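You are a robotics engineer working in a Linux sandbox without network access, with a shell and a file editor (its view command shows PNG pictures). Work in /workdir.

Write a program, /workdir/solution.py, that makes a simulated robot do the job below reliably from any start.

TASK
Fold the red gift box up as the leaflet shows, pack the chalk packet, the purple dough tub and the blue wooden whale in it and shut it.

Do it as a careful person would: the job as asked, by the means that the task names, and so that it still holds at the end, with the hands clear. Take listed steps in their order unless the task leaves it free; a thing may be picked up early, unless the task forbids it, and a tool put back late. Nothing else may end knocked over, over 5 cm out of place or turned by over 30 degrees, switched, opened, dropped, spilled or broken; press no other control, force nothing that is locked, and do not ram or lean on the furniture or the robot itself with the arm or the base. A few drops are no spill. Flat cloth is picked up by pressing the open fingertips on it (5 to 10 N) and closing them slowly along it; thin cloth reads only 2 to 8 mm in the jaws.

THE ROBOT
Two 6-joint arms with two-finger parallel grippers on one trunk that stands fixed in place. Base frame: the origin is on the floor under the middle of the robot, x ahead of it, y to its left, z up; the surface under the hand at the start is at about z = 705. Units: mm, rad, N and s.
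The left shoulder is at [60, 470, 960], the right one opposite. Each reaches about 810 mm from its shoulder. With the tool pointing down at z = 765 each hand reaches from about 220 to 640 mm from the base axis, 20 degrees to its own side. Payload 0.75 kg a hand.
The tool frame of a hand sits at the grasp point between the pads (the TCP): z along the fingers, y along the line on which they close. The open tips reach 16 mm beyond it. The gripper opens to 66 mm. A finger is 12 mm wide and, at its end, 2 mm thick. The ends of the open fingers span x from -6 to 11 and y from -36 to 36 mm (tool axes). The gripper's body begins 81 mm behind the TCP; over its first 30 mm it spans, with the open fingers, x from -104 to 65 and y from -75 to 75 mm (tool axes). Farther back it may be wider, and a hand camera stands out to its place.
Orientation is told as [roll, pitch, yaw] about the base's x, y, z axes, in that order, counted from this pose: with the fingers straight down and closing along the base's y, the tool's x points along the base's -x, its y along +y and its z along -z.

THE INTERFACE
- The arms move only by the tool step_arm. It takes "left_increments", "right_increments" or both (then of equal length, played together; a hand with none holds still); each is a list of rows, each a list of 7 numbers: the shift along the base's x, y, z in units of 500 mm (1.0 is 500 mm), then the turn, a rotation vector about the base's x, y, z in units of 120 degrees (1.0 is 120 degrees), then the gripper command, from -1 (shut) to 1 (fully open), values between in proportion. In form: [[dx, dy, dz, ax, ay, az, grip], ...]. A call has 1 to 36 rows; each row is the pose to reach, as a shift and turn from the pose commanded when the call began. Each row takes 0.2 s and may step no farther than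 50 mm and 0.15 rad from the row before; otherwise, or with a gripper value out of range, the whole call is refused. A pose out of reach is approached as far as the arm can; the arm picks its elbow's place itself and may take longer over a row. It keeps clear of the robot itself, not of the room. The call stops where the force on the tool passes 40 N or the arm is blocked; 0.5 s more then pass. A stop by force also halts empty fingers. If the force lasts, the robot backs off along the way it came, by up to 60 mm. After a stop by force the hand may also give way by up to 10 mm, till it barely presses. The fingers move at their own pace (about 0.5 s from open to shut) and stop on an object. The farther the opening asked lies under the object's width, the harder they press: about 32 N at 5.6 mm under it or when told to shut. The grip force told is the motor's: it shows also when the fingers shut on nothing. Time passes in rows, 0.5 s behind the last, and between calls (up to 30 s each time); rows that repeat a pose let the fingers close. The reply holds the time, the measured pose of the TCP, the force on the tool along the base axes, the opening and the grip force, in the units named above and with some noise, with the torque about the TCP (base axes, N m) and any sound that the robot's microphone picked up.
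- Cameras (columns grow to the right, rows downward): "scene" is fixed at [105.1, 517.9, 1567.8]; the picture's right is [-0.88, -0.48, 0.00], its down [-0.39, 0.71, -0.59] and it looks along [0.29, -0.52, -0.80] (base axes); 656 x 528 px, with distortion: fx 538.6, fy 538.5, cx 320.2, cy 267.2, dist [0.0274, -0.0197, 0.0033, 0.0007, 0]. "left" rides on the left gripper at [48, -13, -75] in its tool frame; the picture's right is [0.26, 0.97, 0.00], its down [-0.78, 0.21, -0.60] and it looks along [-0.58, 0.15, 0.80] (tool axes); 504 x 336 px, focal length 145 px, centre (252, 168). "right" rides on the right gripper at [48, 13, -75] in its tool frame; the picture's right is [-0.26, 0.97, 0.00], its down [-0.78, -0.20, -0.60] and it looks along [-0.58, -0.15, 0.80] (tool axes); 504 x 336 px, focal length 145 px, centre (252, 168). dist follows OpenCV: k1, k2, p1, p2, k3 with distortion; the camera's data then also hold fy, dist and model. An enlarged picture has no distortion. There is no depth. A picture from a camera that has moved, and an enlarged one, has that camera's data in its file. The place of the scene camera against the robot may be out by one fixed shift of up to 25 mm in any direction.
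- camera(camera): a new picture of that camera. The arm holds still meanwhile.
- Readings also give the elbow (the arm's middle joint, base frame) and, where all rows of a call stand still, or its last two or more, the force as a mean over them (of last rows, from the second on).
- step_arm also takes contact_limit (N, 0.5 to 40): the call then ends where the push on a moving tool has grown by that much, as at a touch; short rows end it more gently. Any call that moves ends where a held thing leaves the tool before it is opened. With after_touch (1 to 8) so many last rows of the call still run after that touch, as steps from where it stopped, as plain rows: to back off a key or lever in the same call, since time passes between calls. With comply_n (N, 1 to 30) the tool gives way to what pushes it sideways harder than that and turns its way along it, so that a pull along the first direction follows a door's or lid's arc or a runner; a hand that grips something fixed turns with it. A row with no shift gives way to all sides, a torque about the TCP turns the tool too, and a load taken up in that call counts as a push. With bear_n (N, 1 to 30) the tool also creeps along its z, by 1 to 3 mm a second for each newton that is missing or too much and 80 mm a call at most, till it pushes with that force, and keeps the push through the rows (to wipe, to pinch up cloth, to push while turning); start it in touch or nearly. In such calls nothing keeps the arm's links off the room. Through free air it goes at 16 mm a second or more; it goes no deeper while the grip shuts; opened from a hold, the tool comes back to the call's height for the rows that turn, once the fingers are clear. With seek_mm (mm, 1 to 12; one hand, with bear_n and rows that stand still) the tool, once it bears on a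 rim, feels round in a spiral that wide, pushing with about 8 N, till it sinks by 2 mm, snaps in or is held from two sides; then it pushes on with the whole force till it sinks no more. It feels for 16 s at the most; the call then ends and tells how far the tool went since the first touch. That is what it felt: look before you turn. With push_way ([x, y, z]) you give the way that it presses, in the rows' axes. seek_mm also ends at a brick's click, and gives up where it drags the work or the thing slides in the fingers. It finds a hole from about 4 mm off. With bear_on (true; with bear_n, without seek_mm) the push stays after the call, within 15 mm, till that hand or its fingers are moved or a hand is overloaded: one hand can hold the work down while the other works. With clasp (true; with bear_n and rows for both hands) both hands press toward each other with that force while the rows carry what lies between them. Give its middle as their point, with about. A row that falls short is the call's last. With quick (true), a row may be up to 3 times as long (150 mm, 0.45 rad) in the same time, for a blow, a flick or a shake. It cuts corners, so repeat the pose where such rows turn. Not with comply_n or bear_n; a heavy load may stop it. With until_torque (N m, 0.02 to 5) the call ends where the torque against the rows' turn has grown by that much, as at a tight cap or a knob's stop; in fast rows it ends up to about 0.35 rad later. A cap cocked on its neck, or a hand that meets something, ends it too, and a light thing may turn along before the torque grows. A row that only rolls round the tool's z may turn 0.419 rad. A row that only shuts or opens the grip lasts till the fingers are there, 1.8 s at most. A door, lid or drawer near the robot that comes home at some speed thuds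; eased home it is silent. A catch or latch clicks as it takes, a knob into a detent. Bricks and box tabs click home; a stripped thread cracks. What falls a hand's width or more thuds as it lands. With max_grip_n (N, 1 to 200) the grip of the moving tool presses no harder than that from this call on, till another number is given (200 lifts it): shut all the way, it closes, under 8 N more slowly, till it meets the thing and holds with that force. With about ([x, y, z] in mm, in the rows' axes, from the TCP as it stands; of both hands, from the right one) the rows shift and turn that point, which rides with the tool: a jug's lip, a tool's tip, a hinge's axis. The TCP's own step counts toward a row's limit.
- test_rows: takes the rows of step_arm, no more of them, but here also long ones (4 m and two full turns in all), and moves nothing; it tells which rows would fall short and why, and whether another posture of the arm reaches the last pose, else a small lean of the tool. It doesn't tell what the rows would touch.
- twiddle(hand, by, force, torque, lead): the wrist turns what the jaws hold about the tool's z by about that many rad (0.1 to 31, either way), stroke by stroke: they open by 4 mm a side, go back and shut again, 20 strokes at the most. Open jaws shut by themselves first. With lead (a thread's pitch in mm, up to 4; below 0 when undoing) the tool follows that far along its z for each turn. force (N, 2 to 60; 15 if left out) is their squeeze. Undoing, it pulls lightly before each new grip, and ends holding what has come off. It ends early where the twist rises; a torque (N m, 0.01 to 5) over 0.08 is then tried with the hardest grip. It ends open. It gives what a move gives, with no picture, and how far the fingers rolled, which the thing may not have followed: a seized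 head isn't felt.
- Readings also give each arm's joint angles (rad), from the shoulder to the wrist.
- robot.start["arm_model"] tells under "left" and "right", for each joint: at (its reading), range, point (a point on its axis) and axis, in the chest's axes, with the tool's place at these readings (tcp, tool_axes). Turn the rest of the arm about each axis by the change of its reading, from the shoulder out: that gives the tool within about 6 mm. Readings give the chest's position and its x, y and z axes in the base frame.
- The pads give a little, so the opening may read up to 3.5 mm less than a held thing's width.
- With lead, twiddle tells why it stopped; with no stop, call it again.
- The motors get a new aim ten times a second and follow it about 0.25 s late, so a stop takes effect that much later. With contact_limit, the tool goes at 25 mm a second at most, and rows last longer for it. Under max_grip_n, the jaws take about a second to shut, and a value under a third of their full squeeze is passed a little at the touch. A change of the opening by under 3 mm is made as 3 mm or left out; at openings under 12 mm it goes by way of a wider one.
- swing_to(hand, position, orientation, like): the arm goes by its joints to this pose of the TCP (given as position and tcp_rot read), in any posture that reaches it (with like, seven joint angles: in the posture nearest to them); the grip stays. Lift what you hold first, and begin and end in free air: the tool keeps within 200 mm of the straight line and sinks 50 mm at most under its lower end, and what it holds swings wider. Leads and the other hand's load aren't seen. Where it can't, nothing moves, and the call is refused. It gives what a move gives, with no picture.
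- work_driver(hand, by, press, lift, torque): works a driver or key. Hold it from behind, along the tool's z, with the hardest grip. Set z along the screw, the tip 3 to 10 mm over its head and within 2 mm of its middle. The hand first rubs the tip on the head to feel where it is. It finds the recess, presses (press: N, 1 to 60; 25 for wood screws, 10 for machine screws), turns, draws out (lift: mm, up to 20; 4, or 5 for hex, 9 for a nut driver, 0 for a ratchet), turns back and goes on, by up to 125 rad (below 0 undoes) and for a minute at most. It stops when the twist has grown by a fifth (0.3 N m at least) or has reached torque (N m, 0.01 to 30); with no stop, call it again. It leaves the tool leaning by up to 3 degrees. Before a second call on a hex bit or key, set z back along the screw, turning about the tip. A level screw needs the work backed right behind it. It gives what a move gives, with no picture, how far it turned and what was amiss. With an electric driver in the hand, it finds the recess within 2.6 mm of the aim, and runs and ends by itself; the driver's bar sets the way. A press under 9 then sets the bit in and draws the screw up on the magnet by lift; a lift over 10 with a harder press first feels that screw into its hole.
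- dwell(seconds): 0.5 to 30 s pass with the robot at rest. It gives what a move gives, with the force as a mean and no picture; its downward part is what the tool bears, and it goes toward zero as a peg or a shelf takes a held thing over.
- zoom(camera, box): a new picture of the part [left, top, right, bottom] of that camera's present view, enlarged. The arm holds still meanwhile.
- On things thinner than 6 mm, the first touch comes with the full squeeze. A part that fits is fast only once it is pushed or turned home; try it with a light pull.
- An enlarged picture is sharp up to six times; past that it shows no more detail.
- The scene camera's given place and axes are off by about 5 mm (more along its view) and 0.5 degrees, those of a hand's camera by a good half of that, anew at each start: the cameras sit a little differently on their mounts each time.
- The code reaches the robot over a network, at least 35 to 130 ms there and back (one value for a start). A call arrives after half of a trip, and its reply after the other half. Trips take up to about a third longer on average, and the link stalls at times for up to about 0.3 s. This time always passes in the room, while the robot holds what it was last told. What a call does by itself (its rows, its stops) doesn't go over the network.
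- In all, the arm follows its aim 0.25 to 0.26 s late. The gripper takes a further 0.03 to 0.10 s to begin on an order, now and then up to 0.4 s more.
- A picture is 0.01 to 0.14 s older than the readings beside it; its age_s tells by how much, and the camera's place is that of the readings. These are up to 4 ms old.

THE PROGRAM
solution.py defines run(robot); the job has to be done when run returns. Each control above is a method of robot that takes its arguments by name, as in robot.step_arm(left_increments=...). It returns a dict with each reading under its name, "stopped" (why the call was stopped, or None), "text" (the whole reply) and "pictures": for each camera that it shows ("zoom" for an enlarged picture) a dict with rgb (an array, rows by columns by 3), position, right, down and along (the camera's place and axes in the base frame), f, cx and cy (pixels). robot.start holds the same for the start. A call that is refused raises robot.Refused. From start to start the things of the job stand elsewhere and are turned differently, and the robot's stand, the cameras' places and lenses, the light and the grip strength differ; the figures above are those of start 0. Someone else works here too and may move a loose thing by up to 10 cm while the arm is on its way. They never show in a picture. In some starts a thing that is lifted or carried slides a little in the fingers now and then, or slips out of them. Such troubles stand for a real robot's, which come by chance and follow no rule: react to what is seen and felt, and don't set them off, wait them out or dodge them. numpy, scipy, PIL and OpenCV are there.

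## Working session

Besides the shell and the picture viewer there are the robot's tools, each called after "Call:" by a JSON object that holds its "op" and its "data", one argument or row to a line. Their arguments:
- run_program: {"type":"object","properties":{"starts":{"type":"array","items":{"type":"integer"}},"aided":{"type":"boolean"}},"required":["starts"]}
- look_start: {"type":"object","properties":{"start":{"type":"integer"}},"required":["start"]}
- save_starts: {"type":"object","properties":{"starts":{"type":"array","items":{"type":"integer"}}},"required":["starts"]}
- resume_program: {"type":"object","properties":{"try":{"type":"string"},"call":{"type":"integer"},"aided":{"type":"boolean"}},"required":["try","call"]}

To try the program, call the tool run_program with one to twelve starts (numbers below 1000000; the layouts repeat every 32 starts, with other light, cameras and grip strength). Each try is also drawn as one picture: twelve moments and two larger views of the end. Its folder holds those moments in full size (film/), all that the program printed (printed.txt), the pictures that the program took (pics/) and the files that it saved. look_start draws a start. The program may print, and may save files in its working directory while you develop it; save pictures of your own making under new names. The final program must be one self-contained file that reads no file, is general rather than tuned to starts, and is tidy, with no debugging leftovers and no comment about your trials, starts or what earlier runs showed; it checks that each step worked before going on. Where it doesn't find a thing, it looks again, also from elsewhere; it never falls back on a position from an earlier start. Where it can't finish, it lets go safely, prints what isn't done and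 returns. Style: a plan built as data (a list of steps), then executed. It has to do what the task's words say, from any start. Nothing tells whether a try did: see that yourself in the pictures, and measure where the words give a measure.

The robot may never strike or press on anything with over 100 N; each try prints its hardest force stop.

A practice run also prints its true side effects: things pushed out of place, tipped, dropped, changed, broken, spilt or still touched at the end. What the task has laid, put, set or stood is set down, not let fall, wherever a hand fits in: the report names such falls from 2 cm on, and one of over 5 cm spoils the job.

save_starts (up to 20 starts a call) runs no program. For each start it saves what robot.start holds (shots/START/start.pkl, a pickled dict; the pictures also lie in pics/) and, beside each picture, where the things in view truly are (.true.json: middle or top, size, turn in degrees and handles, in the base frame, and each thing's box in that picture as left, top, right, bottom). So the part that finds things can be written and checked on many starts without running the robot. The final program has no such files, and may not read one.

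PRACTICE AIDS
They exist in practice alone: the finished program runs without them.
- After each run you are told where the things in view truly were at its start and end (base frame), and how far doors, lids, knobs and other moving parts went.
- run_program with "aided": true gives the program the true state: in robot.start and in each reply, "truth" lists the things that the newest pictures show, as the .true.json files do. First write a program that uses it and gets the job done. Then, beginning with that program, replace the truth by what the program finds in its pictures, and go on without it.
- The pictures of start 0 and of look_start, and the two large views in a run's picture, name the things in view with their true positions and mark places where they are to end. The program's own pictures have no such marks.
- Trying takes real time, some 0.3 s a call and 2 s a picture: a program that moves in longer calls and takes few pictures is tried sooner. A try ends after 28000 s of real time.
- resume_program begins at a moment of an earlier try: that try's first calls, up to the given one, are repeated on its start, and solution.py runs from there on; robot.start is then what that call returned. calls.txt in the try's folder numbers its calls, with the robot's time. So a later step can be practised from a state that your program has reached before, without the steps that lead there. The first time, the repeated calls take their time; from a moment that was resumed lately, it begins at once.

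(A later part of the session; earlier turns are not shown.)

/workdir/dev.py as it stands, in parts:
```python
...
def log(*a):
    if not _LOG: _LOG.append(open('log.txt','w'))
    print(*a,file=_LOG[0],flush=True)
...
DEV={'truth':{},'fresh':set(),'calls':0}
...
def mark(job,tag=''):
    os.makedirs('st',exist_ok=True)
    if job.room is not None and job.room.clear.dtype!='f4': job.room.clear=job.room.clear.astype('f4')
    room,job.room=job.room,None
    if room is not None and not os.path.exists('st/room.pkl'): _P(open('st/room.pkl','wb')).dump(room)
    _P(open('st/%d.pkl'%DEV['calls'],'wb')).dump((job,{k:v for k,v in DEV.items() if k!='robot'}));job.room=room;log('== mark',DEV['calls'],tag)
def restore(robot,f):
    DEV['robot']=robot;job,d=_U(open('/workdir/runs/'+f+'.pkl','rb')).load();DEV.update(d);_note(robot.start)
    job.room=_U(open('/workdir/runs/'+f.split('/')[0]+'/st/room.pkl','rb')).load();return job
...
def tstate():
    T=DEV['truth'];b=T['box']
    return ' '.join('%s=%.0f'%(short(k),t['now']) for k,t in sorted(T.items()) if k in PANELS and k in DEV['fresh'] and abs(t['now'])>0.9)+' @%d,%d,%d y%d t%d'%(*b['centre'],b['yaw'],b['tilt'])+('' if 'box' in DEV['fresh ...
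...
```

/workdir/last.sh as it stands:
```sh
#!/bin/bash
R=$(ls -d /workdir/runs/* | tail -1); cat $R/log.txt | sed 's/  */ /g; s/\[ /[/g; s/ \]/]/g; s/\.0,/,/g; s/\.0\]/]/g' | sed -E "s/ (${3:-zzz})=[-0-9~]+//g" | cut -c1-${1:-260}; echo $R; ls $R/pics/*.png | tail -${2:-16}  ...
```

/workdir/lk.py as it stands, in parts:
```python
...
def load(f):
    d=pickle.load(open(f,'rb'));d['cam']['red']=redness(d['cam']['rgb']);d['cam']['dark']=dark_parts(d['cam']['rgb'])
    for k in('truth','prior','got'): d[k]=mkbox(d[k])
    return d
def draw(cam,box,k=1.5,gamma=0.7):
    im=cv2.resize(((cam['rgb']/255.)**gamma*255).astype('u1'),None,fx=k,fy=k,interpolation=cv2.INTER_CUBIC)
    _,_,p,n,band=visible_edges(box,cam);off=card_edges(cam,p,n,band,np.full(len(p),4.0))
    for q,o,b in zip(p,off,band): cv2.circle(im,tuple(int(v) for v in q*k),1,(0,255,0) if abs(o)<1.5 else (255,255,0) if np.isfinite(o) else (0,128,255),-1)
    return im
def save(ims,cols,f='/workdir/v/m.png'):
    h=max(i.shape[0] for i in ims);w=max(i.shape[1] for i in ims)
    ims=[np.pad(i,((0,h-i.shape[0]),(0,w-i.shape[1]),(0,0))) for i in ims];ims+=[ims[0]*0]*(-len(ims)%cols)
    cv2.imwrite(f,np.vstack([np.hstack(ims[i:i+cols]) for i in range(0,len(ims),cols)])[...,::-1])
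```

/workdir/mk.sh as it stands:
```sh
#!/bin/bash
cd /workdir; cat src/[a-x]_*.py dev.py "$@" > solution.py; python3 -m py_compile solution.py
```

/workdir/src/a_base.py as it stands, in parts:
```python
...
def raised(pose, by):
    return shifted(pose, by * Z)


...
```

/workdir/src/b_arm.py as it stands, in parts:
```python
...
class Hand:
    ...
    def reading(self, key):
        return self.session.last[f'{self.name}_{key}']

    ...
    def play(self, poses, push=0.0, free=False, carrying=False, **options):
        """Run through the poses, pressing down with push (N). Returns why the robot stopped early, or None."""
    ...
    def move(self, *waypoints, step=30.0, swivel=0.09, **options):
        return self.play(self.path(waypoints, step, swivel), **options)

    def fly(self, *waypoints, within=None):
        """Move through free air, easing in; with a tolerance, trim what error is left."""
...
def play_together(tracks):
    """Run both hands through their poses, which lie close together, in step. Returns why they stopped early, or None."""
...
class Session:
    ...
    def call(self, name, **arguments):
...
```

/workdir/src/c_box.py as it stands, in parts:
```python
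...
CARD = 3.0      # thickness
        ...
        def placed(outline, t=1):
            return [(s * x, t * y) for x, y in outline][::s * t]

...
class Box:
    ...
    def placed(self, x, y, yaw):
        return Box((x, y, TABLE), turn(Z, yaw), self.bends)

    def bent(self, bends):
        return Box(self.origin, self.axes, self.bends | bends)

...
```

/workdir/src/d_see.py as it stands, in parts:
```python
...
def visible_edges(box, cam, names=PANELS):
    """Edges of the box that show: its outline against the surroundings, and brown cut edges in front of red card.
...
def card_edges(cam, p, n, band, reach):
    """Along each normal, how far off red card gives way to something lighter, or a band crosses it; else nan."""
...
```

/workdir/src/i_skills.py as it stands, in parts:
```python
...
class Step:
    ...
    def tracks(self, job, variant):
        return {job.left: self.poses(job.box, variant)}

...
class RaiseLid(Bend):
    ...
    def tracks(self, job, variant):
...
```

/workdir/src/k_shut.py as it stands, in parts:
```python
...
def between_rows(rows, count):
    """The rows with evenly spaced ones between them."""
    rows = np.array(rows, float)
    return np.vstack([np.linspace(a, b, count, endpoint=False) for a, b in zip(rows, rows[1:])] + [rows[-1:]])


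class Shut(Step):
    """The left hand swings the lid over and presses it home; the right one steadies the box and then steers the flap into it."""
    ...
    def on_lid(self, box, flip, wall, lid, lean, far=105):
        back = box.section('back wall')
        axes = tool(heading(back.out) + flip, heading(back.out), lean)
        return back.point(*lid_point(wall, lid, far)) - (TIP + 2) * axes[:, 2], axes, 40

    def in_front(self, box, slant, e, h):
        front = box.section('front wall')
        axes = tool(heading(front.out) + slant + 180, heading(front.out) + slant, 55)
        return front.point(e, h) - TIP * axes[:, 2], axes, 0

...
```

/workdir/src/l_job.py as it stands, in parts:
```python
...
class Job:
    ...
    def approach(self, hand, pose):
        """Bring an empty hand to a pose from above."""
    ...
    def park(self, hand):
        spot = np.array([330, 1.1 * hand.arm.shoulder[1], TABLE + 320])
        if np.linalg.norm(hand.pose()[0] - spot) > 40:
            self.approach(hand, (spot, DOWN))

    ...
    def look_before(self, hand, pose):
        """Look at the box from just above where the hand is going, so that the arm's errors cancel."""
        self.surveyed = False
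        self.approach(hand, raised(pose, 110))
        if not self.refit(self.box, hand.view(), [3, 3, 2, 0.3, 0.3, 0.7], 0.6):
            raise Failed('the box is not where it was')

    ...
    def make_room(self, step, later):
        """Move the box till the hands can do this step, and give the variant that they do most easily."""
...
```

```bash
cd /workdir && grep -o "rfe=[-0-9/?]*" runs/063_start29/log.txt | tr '\n' ' '; cat > r.py <<'E'
def run(robot):
    j=restore(robot,'075_start29/st/686');s=Shut();L,R=j.left,j.right
    def st(tag):
        j.session.call('camera',camera='scene');log(tag,DEV['calls'],np.round(L.reading('ft_force')),np.round(R.reading('ft_force')),tstate())
    flip,slant=j.make_room(s,[])
    j.park(L)
    j.look_before(R,s.in_front(j.box,slant,CARD+1,41));rb=j.box
    R.fly(s.in_front(rb,slant,25,70),s.in_front(rb,slant,20,41),s.in_front(rb,slant,CARD+1,41),within=1.5)
    j.box=lb=j.box.placed(*j.box.origin[:2],j.box.yaw)
    way=s.tracks(j,(flip,slant))[L]
    j.approach(L,way[0]);mark(j,'ready');st('start')
    L.move(*way[1:2+len(s.OVER)],(None,),step=5);st('over')
    R.move(s.in_front(rb,slant,22,50),s.in_front(rb,slant,28,108),s.in_front(rb,slant,12,108),(None,),step=8);mark(j,'up');st('up')
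    for a,b in zip(s.STEER,s.STEER[1:]):
        rows=between_rows([a,b],7)[1:];rows=np.vstack([rows,rows[-1:]])
        play_together({L:[s.on_lid(lb,flip,*r[:3]) for r in rows],R:[s.in_front(rb,slant,*r[3:]) for r in rows]});st(str(b))
    mark(j,'in')
    R.move(s.in_front(rb,slant,15,75),s.in_front(rb,slant,25,140),step=8);st('right off')
    for at in s.HOME[1:]:
        L.move(s.on_lid(lb,flip,*at),(None,),step=3);st(str(at))
    mark(j,'home');p=L.goal
    L.play([L.goal]*6,5,bear_n=6,push_way=[0,0,-1]);st('pressed')
    L.move(raised(p,65),step=4);st('off');j.session.call('dwell',seconds=20);st('later')
E
./mk.sh r.py
```

```text
rfe=0/-13 rfe=0/-13 rfe=0/-13 rfe=0/-13 rfe=0/-13 rfe=0/-13 rfe=0/-13 rfe=0/-13 rfe=79/73 rfe=79/73 rfe=71/72 rfe=72/72 rfe=73/75 rfe=67/75 rfe=89/90 rfe=80/? rfe=80/90 rfe=80/90 rfe=81/90 rfe=81/90 rfe=81/90 
```

Call:
{"op": "resume_program", "data": {
  "try": "075_start29",
  "call": 686,
  "aided": true
}}

```text
start 29: the program ran to its end; ended at 1505 s after 54 calls; force stops 2, the hardest at 45 N; side effects: gift box lid is still touched; picture: runs/076_start29/film.png
truly, at the start (base frame, mm): red gift box middle [504.0, 307.0, 706.0], turned -6.0 degrees; chalk packet middle [495.0, -142.0, 720.0], turned -67.0 degrees; red gift box inside top [504.0, 309.0, 708.0], turned -6.0 degrees; purple dough tub middle [417.0, -179.0, 725.0], turned -72.0 degrees; blue wooden whale middle [333.0, -190.0, 720.0], turned -80.0 degrees; red gift box left front ear middle [376.0, 218.0, 706.0], turned to -0.0 degrees (shut 90.0, open 0.0); red gift box left side middle [387.0, 320.0, 706.0], turned to 0.0 degrees (shut 90.0, open 0.0); red gift box front wall middle [493.0, 205.0, 706.0], turned to -0.0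 degrees (shut 90.0, open 0.0); red gift box wall top middle [490.0, 177.0, 706.0], turned to -0.0 degrees (shut 90.0, open 0.0); tray of presents middle [414.0, -169.0, 712.0], turned -72.0 degrees; red gift box inner wall middle [487.0, 148.0, 706.0], turned to -0.0 degrees (shut 90.0, open 0.0); red gift box left back ear middle [398.0, 421.0, 706.0], turned to 0.0 degrees (shut 90.0, open 0.0); red gift box right front ear middle [609.0, 193.0, 706.0], turned to -0.0 degrees (shut 90.0, open 0.0); red gift box back wall middle [515.0, 409.0, 706.0], turned to -0.0 degrees (shut 90.0, open 0.0); red gift box right side middle [620.0, 295.0, 706.0], turned to 0.0 degrees (shut 90.0, open 0.0); left birch drawer middle [431.0, 194.0, 591.0], slid to 0.0 (shut 0.0, open 304.0)
truly, at the end (base frame, mm): red gift box middle [355.0, 85.0, 707.0], turned -19.0 degrees; chalk packet middle [495.0, -142.0, 720.0], turned -67.0 degrees; red gift box inside top [356.0, 87.0, 708.0], turned -19.0 degrees; purple dough tub middle [417.0, -179.0, 725.0], turned -72.0 degrees; red gift box lid flap middle [346.0, 57.0, 848.0], turned to 77.0 degrees (shut 90.0, open 0.0); red gift box lid middle [368.0, 121.0, 808.0], turned to 57.2 degrees (shut 90.0, open 0.0); red gift box wall top middle [332.0, 16.0, 757.0], turned to 95.0 degrees (shut 90.0, open 0.0); red gift box left lid wing middle [282.0, 134.0, 796.0], turned to 94.5 degrees (shut 90.0, open 0.0); red gift box right lid wing middle [443.0, 78.0, 796.0], turned to 94.8 degrees (shut 90.0, open 0.0); red gift box front wall middle [331.0, 13.0, 732.0], turned to 89.5 degrees (shut 90.0, open 0.0); red gift box inner wall middle [333.0, 19.0, 732.0], turned to 84.2 degrees (shut 90.0, open 0.0); red gift box left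 front ear middle [273.0, 36.0, 732.0], turned to 89.6 degrees (shut 90.0, open 0.0); red gift box back wall middle [382.0, 163.0, 732.0], turned to 77.0 degrees (shut 90.0, open 0.0); red gift box left back ear middle [320.0, 176.0, 732.0], turned to 88.8 degrees (shut 90.0, open 0.0); red gift box right back ear middle [439.0, 134.0, 732.0], turned to 89.9 degrees (shut 90.0, open 0.0); red gift box left side middle [269.0, 115.0, 732.0], turned to 89.8 degrees (shut 90.0, open 0.0)
truly, parts that move: red gift box left front ear turns from 90 (shut) to 0 (open) degrees: -0 at the start, -0 to 89.6 on the way, 89.6 at the end; red gift box left side turns from 90 (shut) to 0 (open) degrees: 0 at the start, 0 to 89.8 on the way, 89.8 at the end; red gift box front wall turns from 90 (shut) to 0 (open) degrees: -0 at the start, -0 to 90.5 on the way, 89.5 at the end; red gift box wall top turns from 90 (shut) to 0 (open) degrees: -0 at the start, -0 to 95.1 on the way, 95 at the end; red gift box inner wall turns from 90 (shut) to 0 (open) degrees: -0 at the start, -0 to 98 on the way, 84.2 at the end; red gift box left back ear turns from 90 (shut) to 0 (open) degrees: 0 at the start, 0 to 146.4 on the way, 88.8 at the end; red gift box right front ear turns from 90 (shut) to 0 (open) degrees: -0 at the start, -0 to -0 on the way, -0 at the end; red gift box back wall turns from 90 (shut) to 0 (open) degrees: -0 at the start, -0.2 to 90.5 on the way, 77 at the end
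```

```bash
cd /workdir && ./last.sh 200 0 'fw|iw|wt|ls|rs|lbe|rbe'
```

```text
 move [335. 62. -24.] [355. 122. -24.] 4
 l 690 0.65 334,63/-24 [-2 -6 1]/84/95 
 S 702 0.96 348,116/-24 [-1 -7 -1]/84 
 try (0, 30) ease 1.2
 l 707 0.80 353,120/-23 [4 -3 2]/84/95 
== mark 712 ready
start 713 [0. 8. 7.] [-1. -2. 2.] lfe=90 llw=95 l=18 lf=77 rlw=95 @349,115,726 y-24 t15
over 716 [-1. 2. 2.] [1. 0. -0.] bw=90 lfe=90 llw=95 l=70 lf=77 rlw=95 @351,114,725 y-25 t14
== mark 717 up
up 718 [-1. 2. 2.] [-2. -2. 1.] bw=85 lfe=90 llw=95 l=62 lf=77 rlw=95 @352,117,706 y-25 t0
(89, 58, 45, -12, 108) 720 [2. -1. -0.] [-1. -2. 1.] bw=85 lfe=90 llw=95 l=61 lf=89 rlw=95 @353,116,706 y-25 t0
(88, 66, 45, -18, 94) 722 [-1. 2. 2.] [-2. -4. 1.] bw=84 lfe=90 llw=95 l=69 lf=99 rlw=95 @355,120,706 y-24 t0
(87, 73, 45, -19, 78) 724 [0. 1. 1.] [-1. -3. 2.] bw=86 lfe=90 llw=95 l=76 lf=97 rlw=95 @358,128,706 y-23 t0
(87, 81, 42, -18, 66) 726 [-6. 12. 20.] [-5. -9. 4.] bw=86 lfe=90 llw=95 l=78 lf=91 rlw=95 @362,128,706 y-23 t0
== mark 726 in
right off 728 [-4. 8. 17.] [2. 2. -1.] bw=87 lfe=90 llw=95 l=77 lf=91 rlw=95 @363,126,706 y-23 t0
(88, 85, 35) 730 [-5. 8. 22.] [3. 1. -3.] bw=90 lfe=90 llw=95 l=73 lf=96 rlw=95 @363,124,706 y-23 t0
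 call 731 step_arm row 3 passed its limit at 44 N 
(90, 89, 28) 732 [2. -0. 0.] [-0. -1. 1.] bw=90 lfe=90 llw=95 l=74 lf=95 rlw=95 @365,120,707 y-22 t0
 call 733 step_arm row 13 passed its limit at 45 N 
(91, 91, 25) 734 [-1. 1. 1.] [-1. 0. 0.] bw=90 lfe=90 llw=95 l=73 lf=95 rlw=95 @367,116,707 y-22 t0
== mark 734 home
pressed 736 [-3. 4. 11.] [-1. 0. 0.] bw=88 lfe=90 llw=95 l=75 lf=93 rlw=95 @369,112,706 y-22 t0
off 738 [0. -1. -2.] [-0. -1. -0.] bw=78 lfe=90 llw=95 l=58 lf=77 rlw=95 @356,86,707 y-19 t0
later 740 [2. -0. -1.] [-0. 0. 0.] bw=77 lfe=90 llw=94 l=57 lf=77 rlw=95 @355,85,707 y-19 t0
/workdir/runs/076_start29basename: missing operand
Try 'basename --help' for more information.
```

```bash
cd /workdir && python3 - <<'E'
from PIL import Image,ImageDraw
import numpy as np,glob,json
R='runs/076_start29/pics/'
fs=[R+'%d_scene.png'%n for n in (713,718,720,722,724,726)]
W=Image.new('RGB',(3*500,2*440))
for i,f in enumerate(fs):
    im=Image.open(f).convert('RGB').crop((250,190,450,366)).resize((500,440),Image.LANCZOS)
    a=(np.array(im)/255.)**0.6*255
    im=Image.fromarray(a.astype('u1'));ImageDraw.Draw(im).text((4,4),f[-13:],fill='yellow');W.paste(im,(i%3*500,i//3*440))
W.save('v/m.png')
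E
```

```text
Traceback (most recent call last):
  File "<stdin>", line 7, in <module>
FileNotFoundError: [Errno 2] No such file or directory: 'runs/076_start29/pics/713_scene.png'
```

View /workdir/v/m.png

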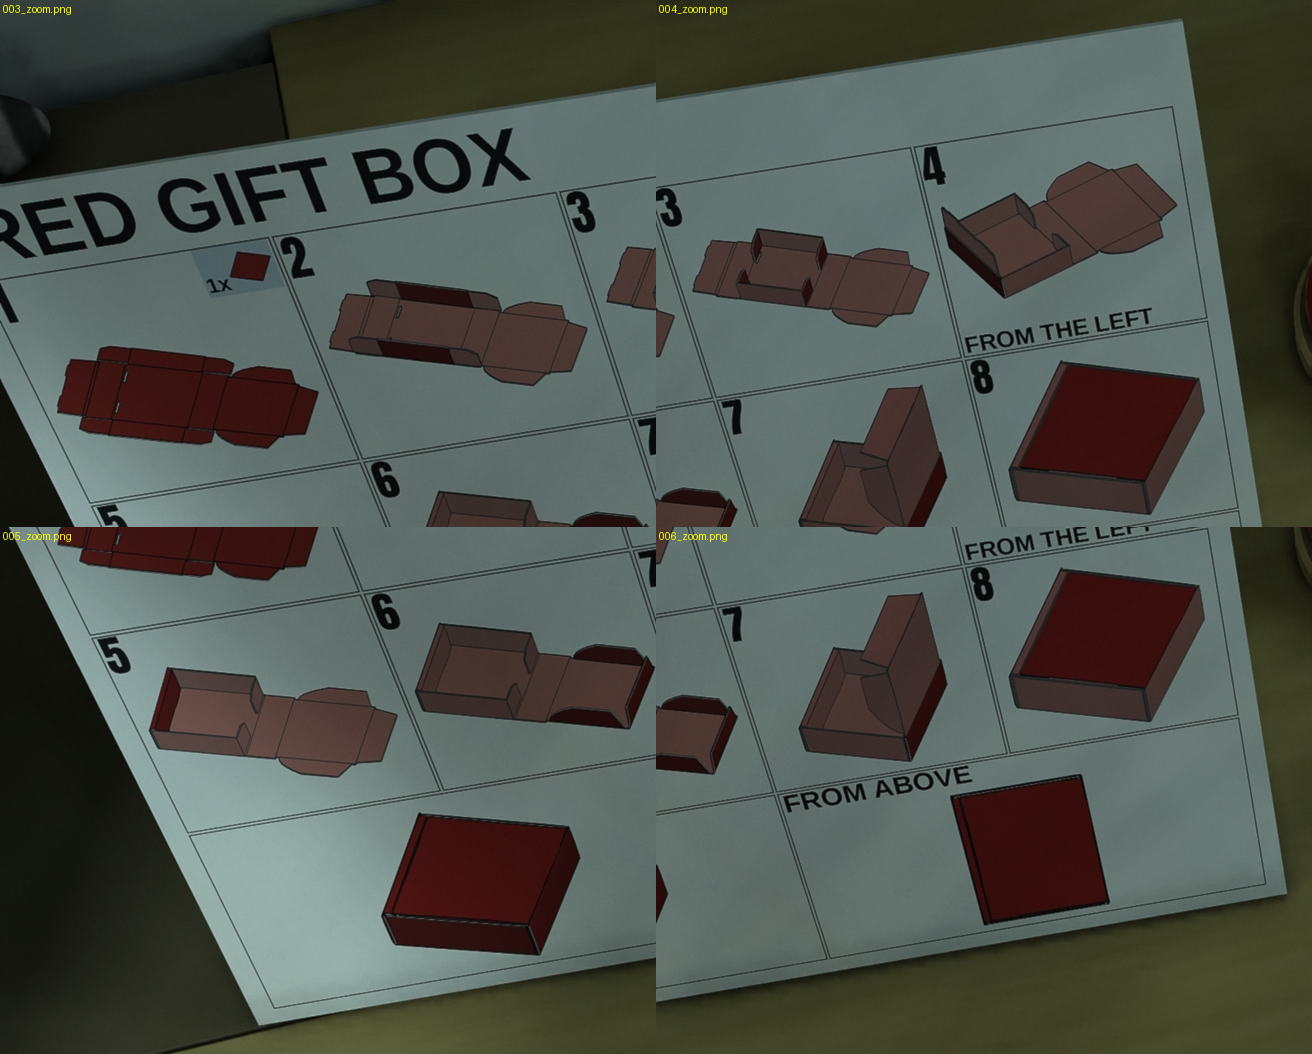

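```bash
cd /workdir && cat > crop.py <<'E'
"""crop.py RUN x,y,z half idx... : crops of the run's last scene pictures round a point"""
import sys,glob,json,re,numpy as np
from PIL import Image,ImageDraw
R=glob.glob('runs/%s*'%sys.argv[1])[0]
fs=sorted(glob.glob(R+'/pics/*_scene.png'),key=lambda f:int(re.findall(r'(\d+)_scene',f)[0]))
P=np.array(eval(sys.argv[2]),float);half=int(sys.argv[3]);idx=[int(a) for a in sys.argv[4:]]
fs=[fs[i] for i in idx];n=min(3,len(fs));S=420
W=Image.new('RGB',(n*S,-(-len(fs)//n)*S))
for i,f in enumerate(fs):
    c=json.load(open(f[:-4]+'.json'));d=P-c['position'];z=d@c['along'];u,v=c['cx']+c['f']*(d@c['right'])/z,c['cy']+c['f']*(d@c['down'])/z
    im=Image.open(f).convert('RGB').crop((u-half,v-half,u+half,v+half)).resize((S,S),Image.LANCZOS)
    im=Image.fromarray(((np.array(im)/255.)**0.6*255).astype('u1'));ImageDraw.Draw(im).text((4,4),f.split('/')[-1],fill='yellow');W.paste(im,(i%n*S,i//n*S))
W.save('v/m.png')
E
ls runs/076_start29/pics/*scene.png | wc -l; cat runs/076_start29/pics/$(ls runs/076_start29/pics | grep scene.json | head -1) | head -c 400; python3 crop.py 076 350,100,800 100 -13 -11 -8 -7 -6 -1
```

```text
14
{"position": [241.7, 337.6, 1760.4], "right": [-0.8149, -0.5796, 0.0], "down": [-0.5595, 0.7867, -0.2611], "along": [0.1513, -0.2128, -0.9653], "f": 527.1, "cx": 320.2, "cy": 267.2, "fy": 526.9, "dist": [0.0274, -0.0197, 0.0033, 0.0007, 0], "model": "radial", "age_s": 0.023}
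```

View /workdir/v/m.png

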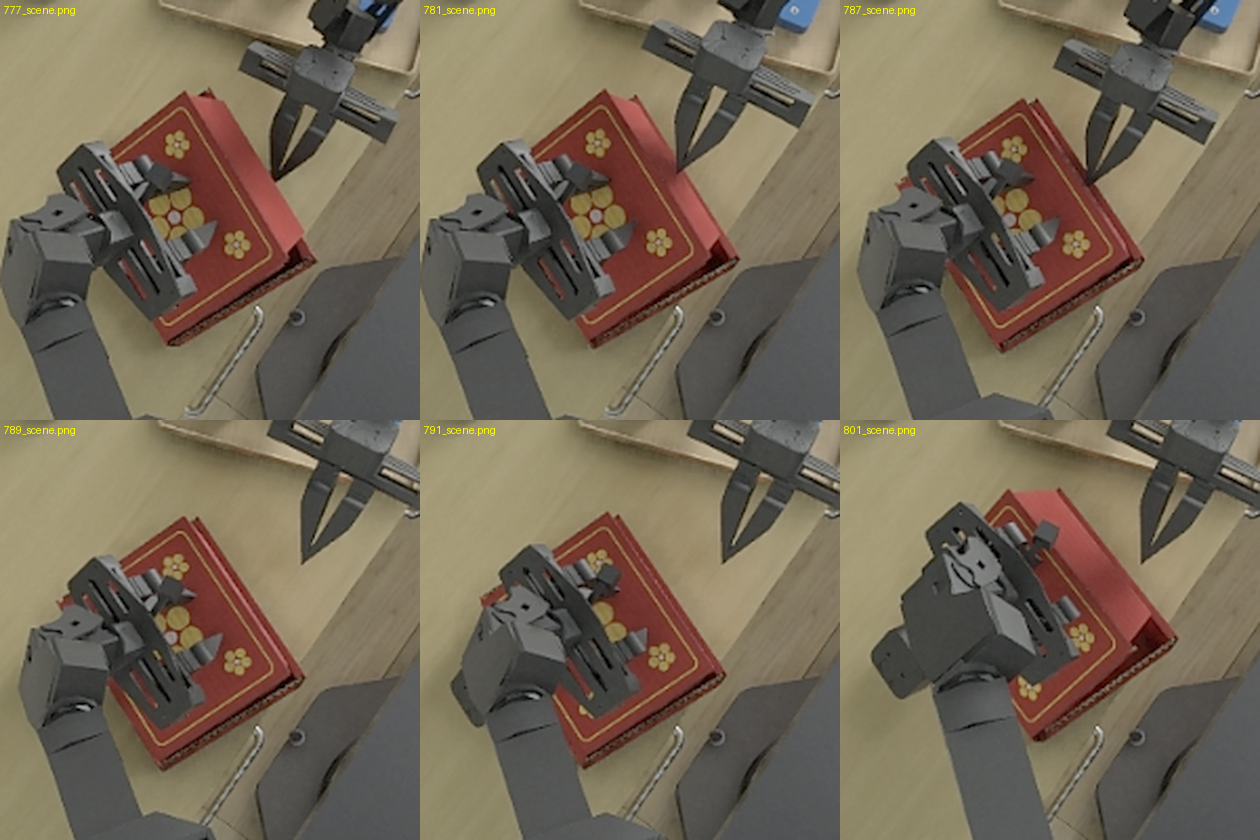

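```bash
cd /workdir && cat > r.py <<'E'
def run(robot):
    j=restore(robot,'076_start29/st/717');s=Shut();L,R=j.left,j.right
    def st(tag):
        j.session.call('camera',camera='scene');log(tag,DEV['calls'],np.round(L.reading('ft_force')),np.round(R.reading('ft_force')),tstate())
    flip,slant=0,30;rb=lb=j.box
    S=[(89, 58, 45, 12, 108), (89, 58, 45, -8, 108), (88, 64, 45, -12, 94), (87, 70, 45, -18, 80), (87, 74, 45, -26, 72), (87, 77, 45, -34, 70), (87, 81, 42, -38, 68)]
    for a,b in zip(S,S[1:]):
        rows=between_rows([a,b],6)[1:];rows=np.vstack([rows,rows[-1:]])
        play_together({L:[s.on_lid(lb,flip,*r[:3]) for r in rows],R:[s.in_front(rb,slant,*r[3:]) for r in rows]});st(str(b))
    mark(j,'in')
    R.move(s.in_front(rb,slant,15,75),s.in_front(rb,slant,25,140),step=8);st('right off')
    for at in s.HOME[1:]:
        L.move(s.on_lid(lb,flip,*at),(None,),step=3);st(str(at))
    mark(j,'home');p=L.goal
    L.play([L.goal]*6,5,bear_n=6,push_way=[0,0,-1]);st('pressed')
    L.move(raised(p,125),step=6);st('off');j.session.call('dwell',seconds=20);st('later')
E
./mk.sh r.py
```

```text
(no output)
```

Call:
{"op": "resume_program", "data": {
  "try": "076_start29",
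  "call": 717,
  "aided": true
}}

```text
start 29: the program ran to its end; ended at 1508 s after 26 calls; force stops 0; side effects: none; picture: runs/077_start29/film.png
truly, at the start (base frame, mm): red gift box middle [504.0, 307.0, 706.0], turned -6.0 degrees; chalk packet middle [495.0, -142.0, 720.0], turned -67.0 degrees; red gift box inside top [504.0, 309.0, 708.0], turned -6.0 degrees; purple dough tub middle [417.0, -179.0, 725.0], turned -72.0 degrees; blue wooden whale middle [333.0, -190.0, 720.0], turned -80.0 degrees; red gift box left front ear middle [376.0, 218.0, 706.0], turned to -0.0 degrees (shut 90.0, open 0.0); red gift box left side middle [387.0, 320.0, 706.0], turned to 0.0 degrees (shut 90.0, open 0.0); red gift box front wall middle [493.0, 205.0, 706.0], turned to -0.0 degrees (shut 90.0, open 0.0); red gift box wall top middle [490.0, 177.0, 706.0], turned to -0.0 degrees (shut 90.0, open 0.0); tray of presents middle [414.0, -169.0, 712.0], turned -72.0 degrees; red gift box inner wall middle [487.0, 148.0, 706.0], turned to -0.0 degrees (shut 90.0, open 0.0); red gift box left back ear middle [398.0, 421.0, 706.0], turned to 0.0 degrees (shut 90.0, open 0.0); red gift box right front ear middle [609.0, 193.0, 706.0], turned to -0.0 degrees (shut 90.0, open 0.0); red gift box back wall middle [515.0, 409.0, 706.0], turned to -0.0 degrees (shut 90.0, open 0.0); red gift box right side middle [620.0, 295.0, 706.0], turned to 0.0 degrees (shut 90.0, open 0.0); left birch drawer middle [431.0, 194.0, 591.0], slid to 0.0 (shut 0.0, open 304.0)
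truly, at the end (base frame, mm): red gift box middle [366.0, 148.0, 706.0], turned -24.0 degrees; chalk packet middle [495.0, -142.0, 720.0], turned -67.0 degrees; red gift box inside top [366.0, 149.0, 708.0], turned -24.0 degrees; purple dough tub middle [417.0, -179.0, 725.0], turned -72.0 degrees; blue wooden whale middle [333.0, -190.0, 720.0], turned -80.0 degrees; red gift box wall top middle [335.0, 81.0, 758.0], turned to 84.4 degrees (shut 90.0, open 0.0); red gift box front wall middle [334.0, 78.0, 732.0], turned to 89.5 degrees (shut 90.0, open 0.0); red gift box inner wall middle [337.0, 84.0, 733.0], turned to 94.8 degrees (shut 90.0, open 0.0); red gift box lid flap middle [339.0, 88.0, 731.0], turned to 85.5 degrees (shut 90.0, open 0.0); red gift box lid middle [368.0, 154.0, 755.0], turned to 94.3 degrees (shut 90.0, open 0.0); red gift box left lid wing middle [290.0, 187.0, 735.0], turned to 94.5 degrees (shut 90.0, open 0.0); red gift box right lid wing middle [445.0, 117.0, 735.0], turned to 94.8 degrees (shut 90.0, open 0.0); red gift box left side middle [282.0, 186.0, 732.0], turned to 89.7 degrees (shut 90.0, open 0.0); red gift box right side middle [449.0, 110.0, 732.0], turned to 90.6 degrees (shut 90.0, open 0.0); red gift box back wall middle [398.0, 218.0, 732.0], turned to 87.7 degrees (shut 90.0, open 0.0); red gift box left back ear middle [338.0, 241.0, 732.0], turned to 89.5 degrees (shut 90.0, open 0.0)
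truly, parts that move: red gift box left front ear turns from 90 (shut) to 0 (open) degrees: -0 at the start, -0 to -0 on the way, -0 at the end; red gift box left side turns from 90 (shut) to 0 (open) degrees: 0 at the start, 0 to 89.7 on the way, 89.7 at the end; red gift box front wall turns from 90 (shut) to 0 (open) degrees: -0 at the start, -0 to 89.5 on the way, 89.5 at the end; red gift box wall top turns from 90 (shut) to 0 (open) degrees: -0 at the start, -0 to 84.4 on the way, 84.4 at the end; red gift box inner wall turns from 90 (shut) to 0 (open) degrees: -0 at the start, -0 to 94.9 on the way, 94.8 at the end; red gift box left back ear turns from 90 (shut) to 0 (open) degrees: 0 at the start, 0 to 91.8 on the way, 89.5 at the end; red gift box right front ear turns from 90 (shut) to 0 (open) degrees: -0 at the start, -0 to -0 on the way, -0 at the end; red gift box back wall turns from 90 (shut) to 0 (open) degrees: -0 at the start, -0 to 90.5 on the way, 87.7 at the end
```

```bash
cd /workdir && ./last.sh 200 1 'fw|iw|ls|rs|lbe|rbe|lfe|llw|rlw'
```

```text
(89, 58, 45, -8, 108) 719 [-0. 1. -0.] [-2. -3. 1.] bw=85 l=61 lf=88 wt=84 @352,116,706 y-24 t0
(88, 64, 45, -12, 94) 721 [-1. 2. 2.] [-2. -3. 2.] bw=84 l=66 lf=98 wt=84 @353,116,706 y-24 t0
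(87, 70, 45, -18, 80) 723 [1. 1. 1.] [-1. -3. 2.] bw=85 l=71 lf=107 wt=84 @355,121,706 y-23 t0
(87, 74, 45, -26, 72) 725 [-1. 2. 2.] [-2. -4. 1.] bw=86 l=77 lf=107 wt=84 @358,131,706 y-24 t0
(87, 77, 45, -34, 70) 727 [-0. 2. 2.] [-2. -3. 2.] bw=86 l=81 lf=93 wt=84 @365,143,706 y-24 t0
(87, 81, 42, -38, 68) 729 [-1. 2. 3.] [-2. -3. 2.] bw=87 l=85 lf=92 wt=84 @366,148,706 y-24 t0
== mark 729 in
right off 731 [-1. 2. 2.] [2. 1. -3.] bw=87 l=85 lf=92 wt=84 @366,147,706 y-24 t0
(88, 85, 35) 733 [0. -1. -1.] [1. 2. -2.] bw=88 l=90 lf=89 wt=84 @366,147,706 y-24 t0
(90, 89, 28) 735 [-2. 3. 2.] [1. 2. -2.] bw=88 l=92 lf=87 wt=84 @366,147,706 y-24 t0
(91, 91, 25) 737 [-2. 2. 2.] [1. 2. -2.] bw=89 l=94 lf=86 wt=84 @366,147,706 y-24 t0
== mark 737 home
pressed 739 [-1. 1. 8.] [0. 2. -2.] bw=89 l=93 lf=87 wt=84 @366,147,706 y-24 t0
off 741 [1. 0. -1.] [1. 1. -2.] bw=88 l=94 lf=86 wt=84 @366,148,706 y-24 t0
later 743 [1. -0. -1.] [-0. 1. -0.] bw=88 l=94 lf=86 wt=84 @366,148,706 y-24 t0
/workdir/runs/077_start29
806_scene 
```

```bash
cd /workdir && cat lk.py; ls runs/075_start29/looks
```

```text
import pickle,glob,sys
exec(''.join(open(f).read() for f in sorted(glob.glob('/workdir/src/[a-x]_*.py'))))
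np.set_printoptions(precision=1,suppress=True,linewidth=200)
def short(k): return ''.join(w[0] for w in k.split())
def mkbox(d): return d and Box(d['origin'],d['axes'],d['bends'])
def load(f):
    d=pickle.load(open(f,'rb'));d['cam']['red']=redness(d['cam']['rgb']);d['cam']['dark']=dark_parts(d['cam']['rgb'])
    for k in('truth','prior','got'): d[k]=mkbox(d[k])
    return d
def draw(cam,box,k=1.5,gamma=0.7):
    im=cv2.resize(((cam['rgb']/255.)**gamma*255).astype('u1'),None,fx=k,fy=k,interpolation=cv2.INTER_CUBIC)
    _,_,p,n,band=visible_edges(box,cam);off=card_edges(cam,p,n,band,np.full(len(p),4.0))
    for q,o,b in zip(p,off,band): cv2.circle(im,tuple(int(v) for v in q*k),1,(0,255,0) if abs(o)<1.5 else (255,255,0) if np.isfinite(o) else (0,128,255),-1)
    return im
def save(ims,cols,f='/workdir/v/m.png'):
    h=max(i.shape[0] for i in ims);w=max(i.shape[1] for i in ims)
    ims=[np.pad(i,((0,h-i.shape[0]),(0,w-i.shape[1]),(0,0))) for i in ims];ims+=[ims[0]*0]*(-len(ims)%cols)
    cv2.imwrite(f,np.vstack([np.hstack(ims[i:i+cols]) for i in range(0,len(ims),cols)])[...,::-1])
571.pkl
581.pkl
584.pkl
587.pkl
599.pkl
602.pkl
615.pkl
618.pkl
629.pkl
632.pkl
643.pkl
646.pkl
659.pkl
663.pkl
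686.pkl
```

```bash
cd /workdir && python3 - <<'E'
from lk import *
ims=[]
for n in (599,602,615):
    d=load('runs/075_start29/looks/%d.pkl'%n)
    print(n,d['got'].bends['lid flap'],d['doubts'].get('lid flap'),d['cam']['position'].round(),d['cam']['rgb'].shape)
    if n==599:
        c=d['cam'];im=draw(c,d['got'],2.0);ims.append(im)
        for b in range(56,96,3):
            _,_,p,nn,band=visible_edges(d['got'].bent({'lid flap':b}),c,['lid flap']);off=card_edges(c,p,nn,band,np.full(len(p),4.0));print(b,len(p),band.sum(),np.nansum(np.exp(-off**2/8)).round(1),end=' | ')
save(ims,1)
E
```

```text
599 68.0558568400523 15 [ 413.  429. 1134.] (336, 504, 3)
56 57 0 9.4 | 59 57 0 13.4 | 62 57 0 22.2 | 65 57 0 35.3 | 68 57 0 42.0 | 71 57 0 33.3 | 74 57 0 16.7 | 77 57 0 8.2 | 80 57 0 6.4 | 83 57 0 6.3 | 86 56 0 5.6 | 89 56 0 5.6 | 92 56 0 5.4 | 95 56 0 5.5 | 602 68.0558568400523 2.5 [484. 472. 906.] (336, 504, 3)
615 72.17611925255068 2.5 [ 412.  432. 1131.] (336, 504, 3)
```

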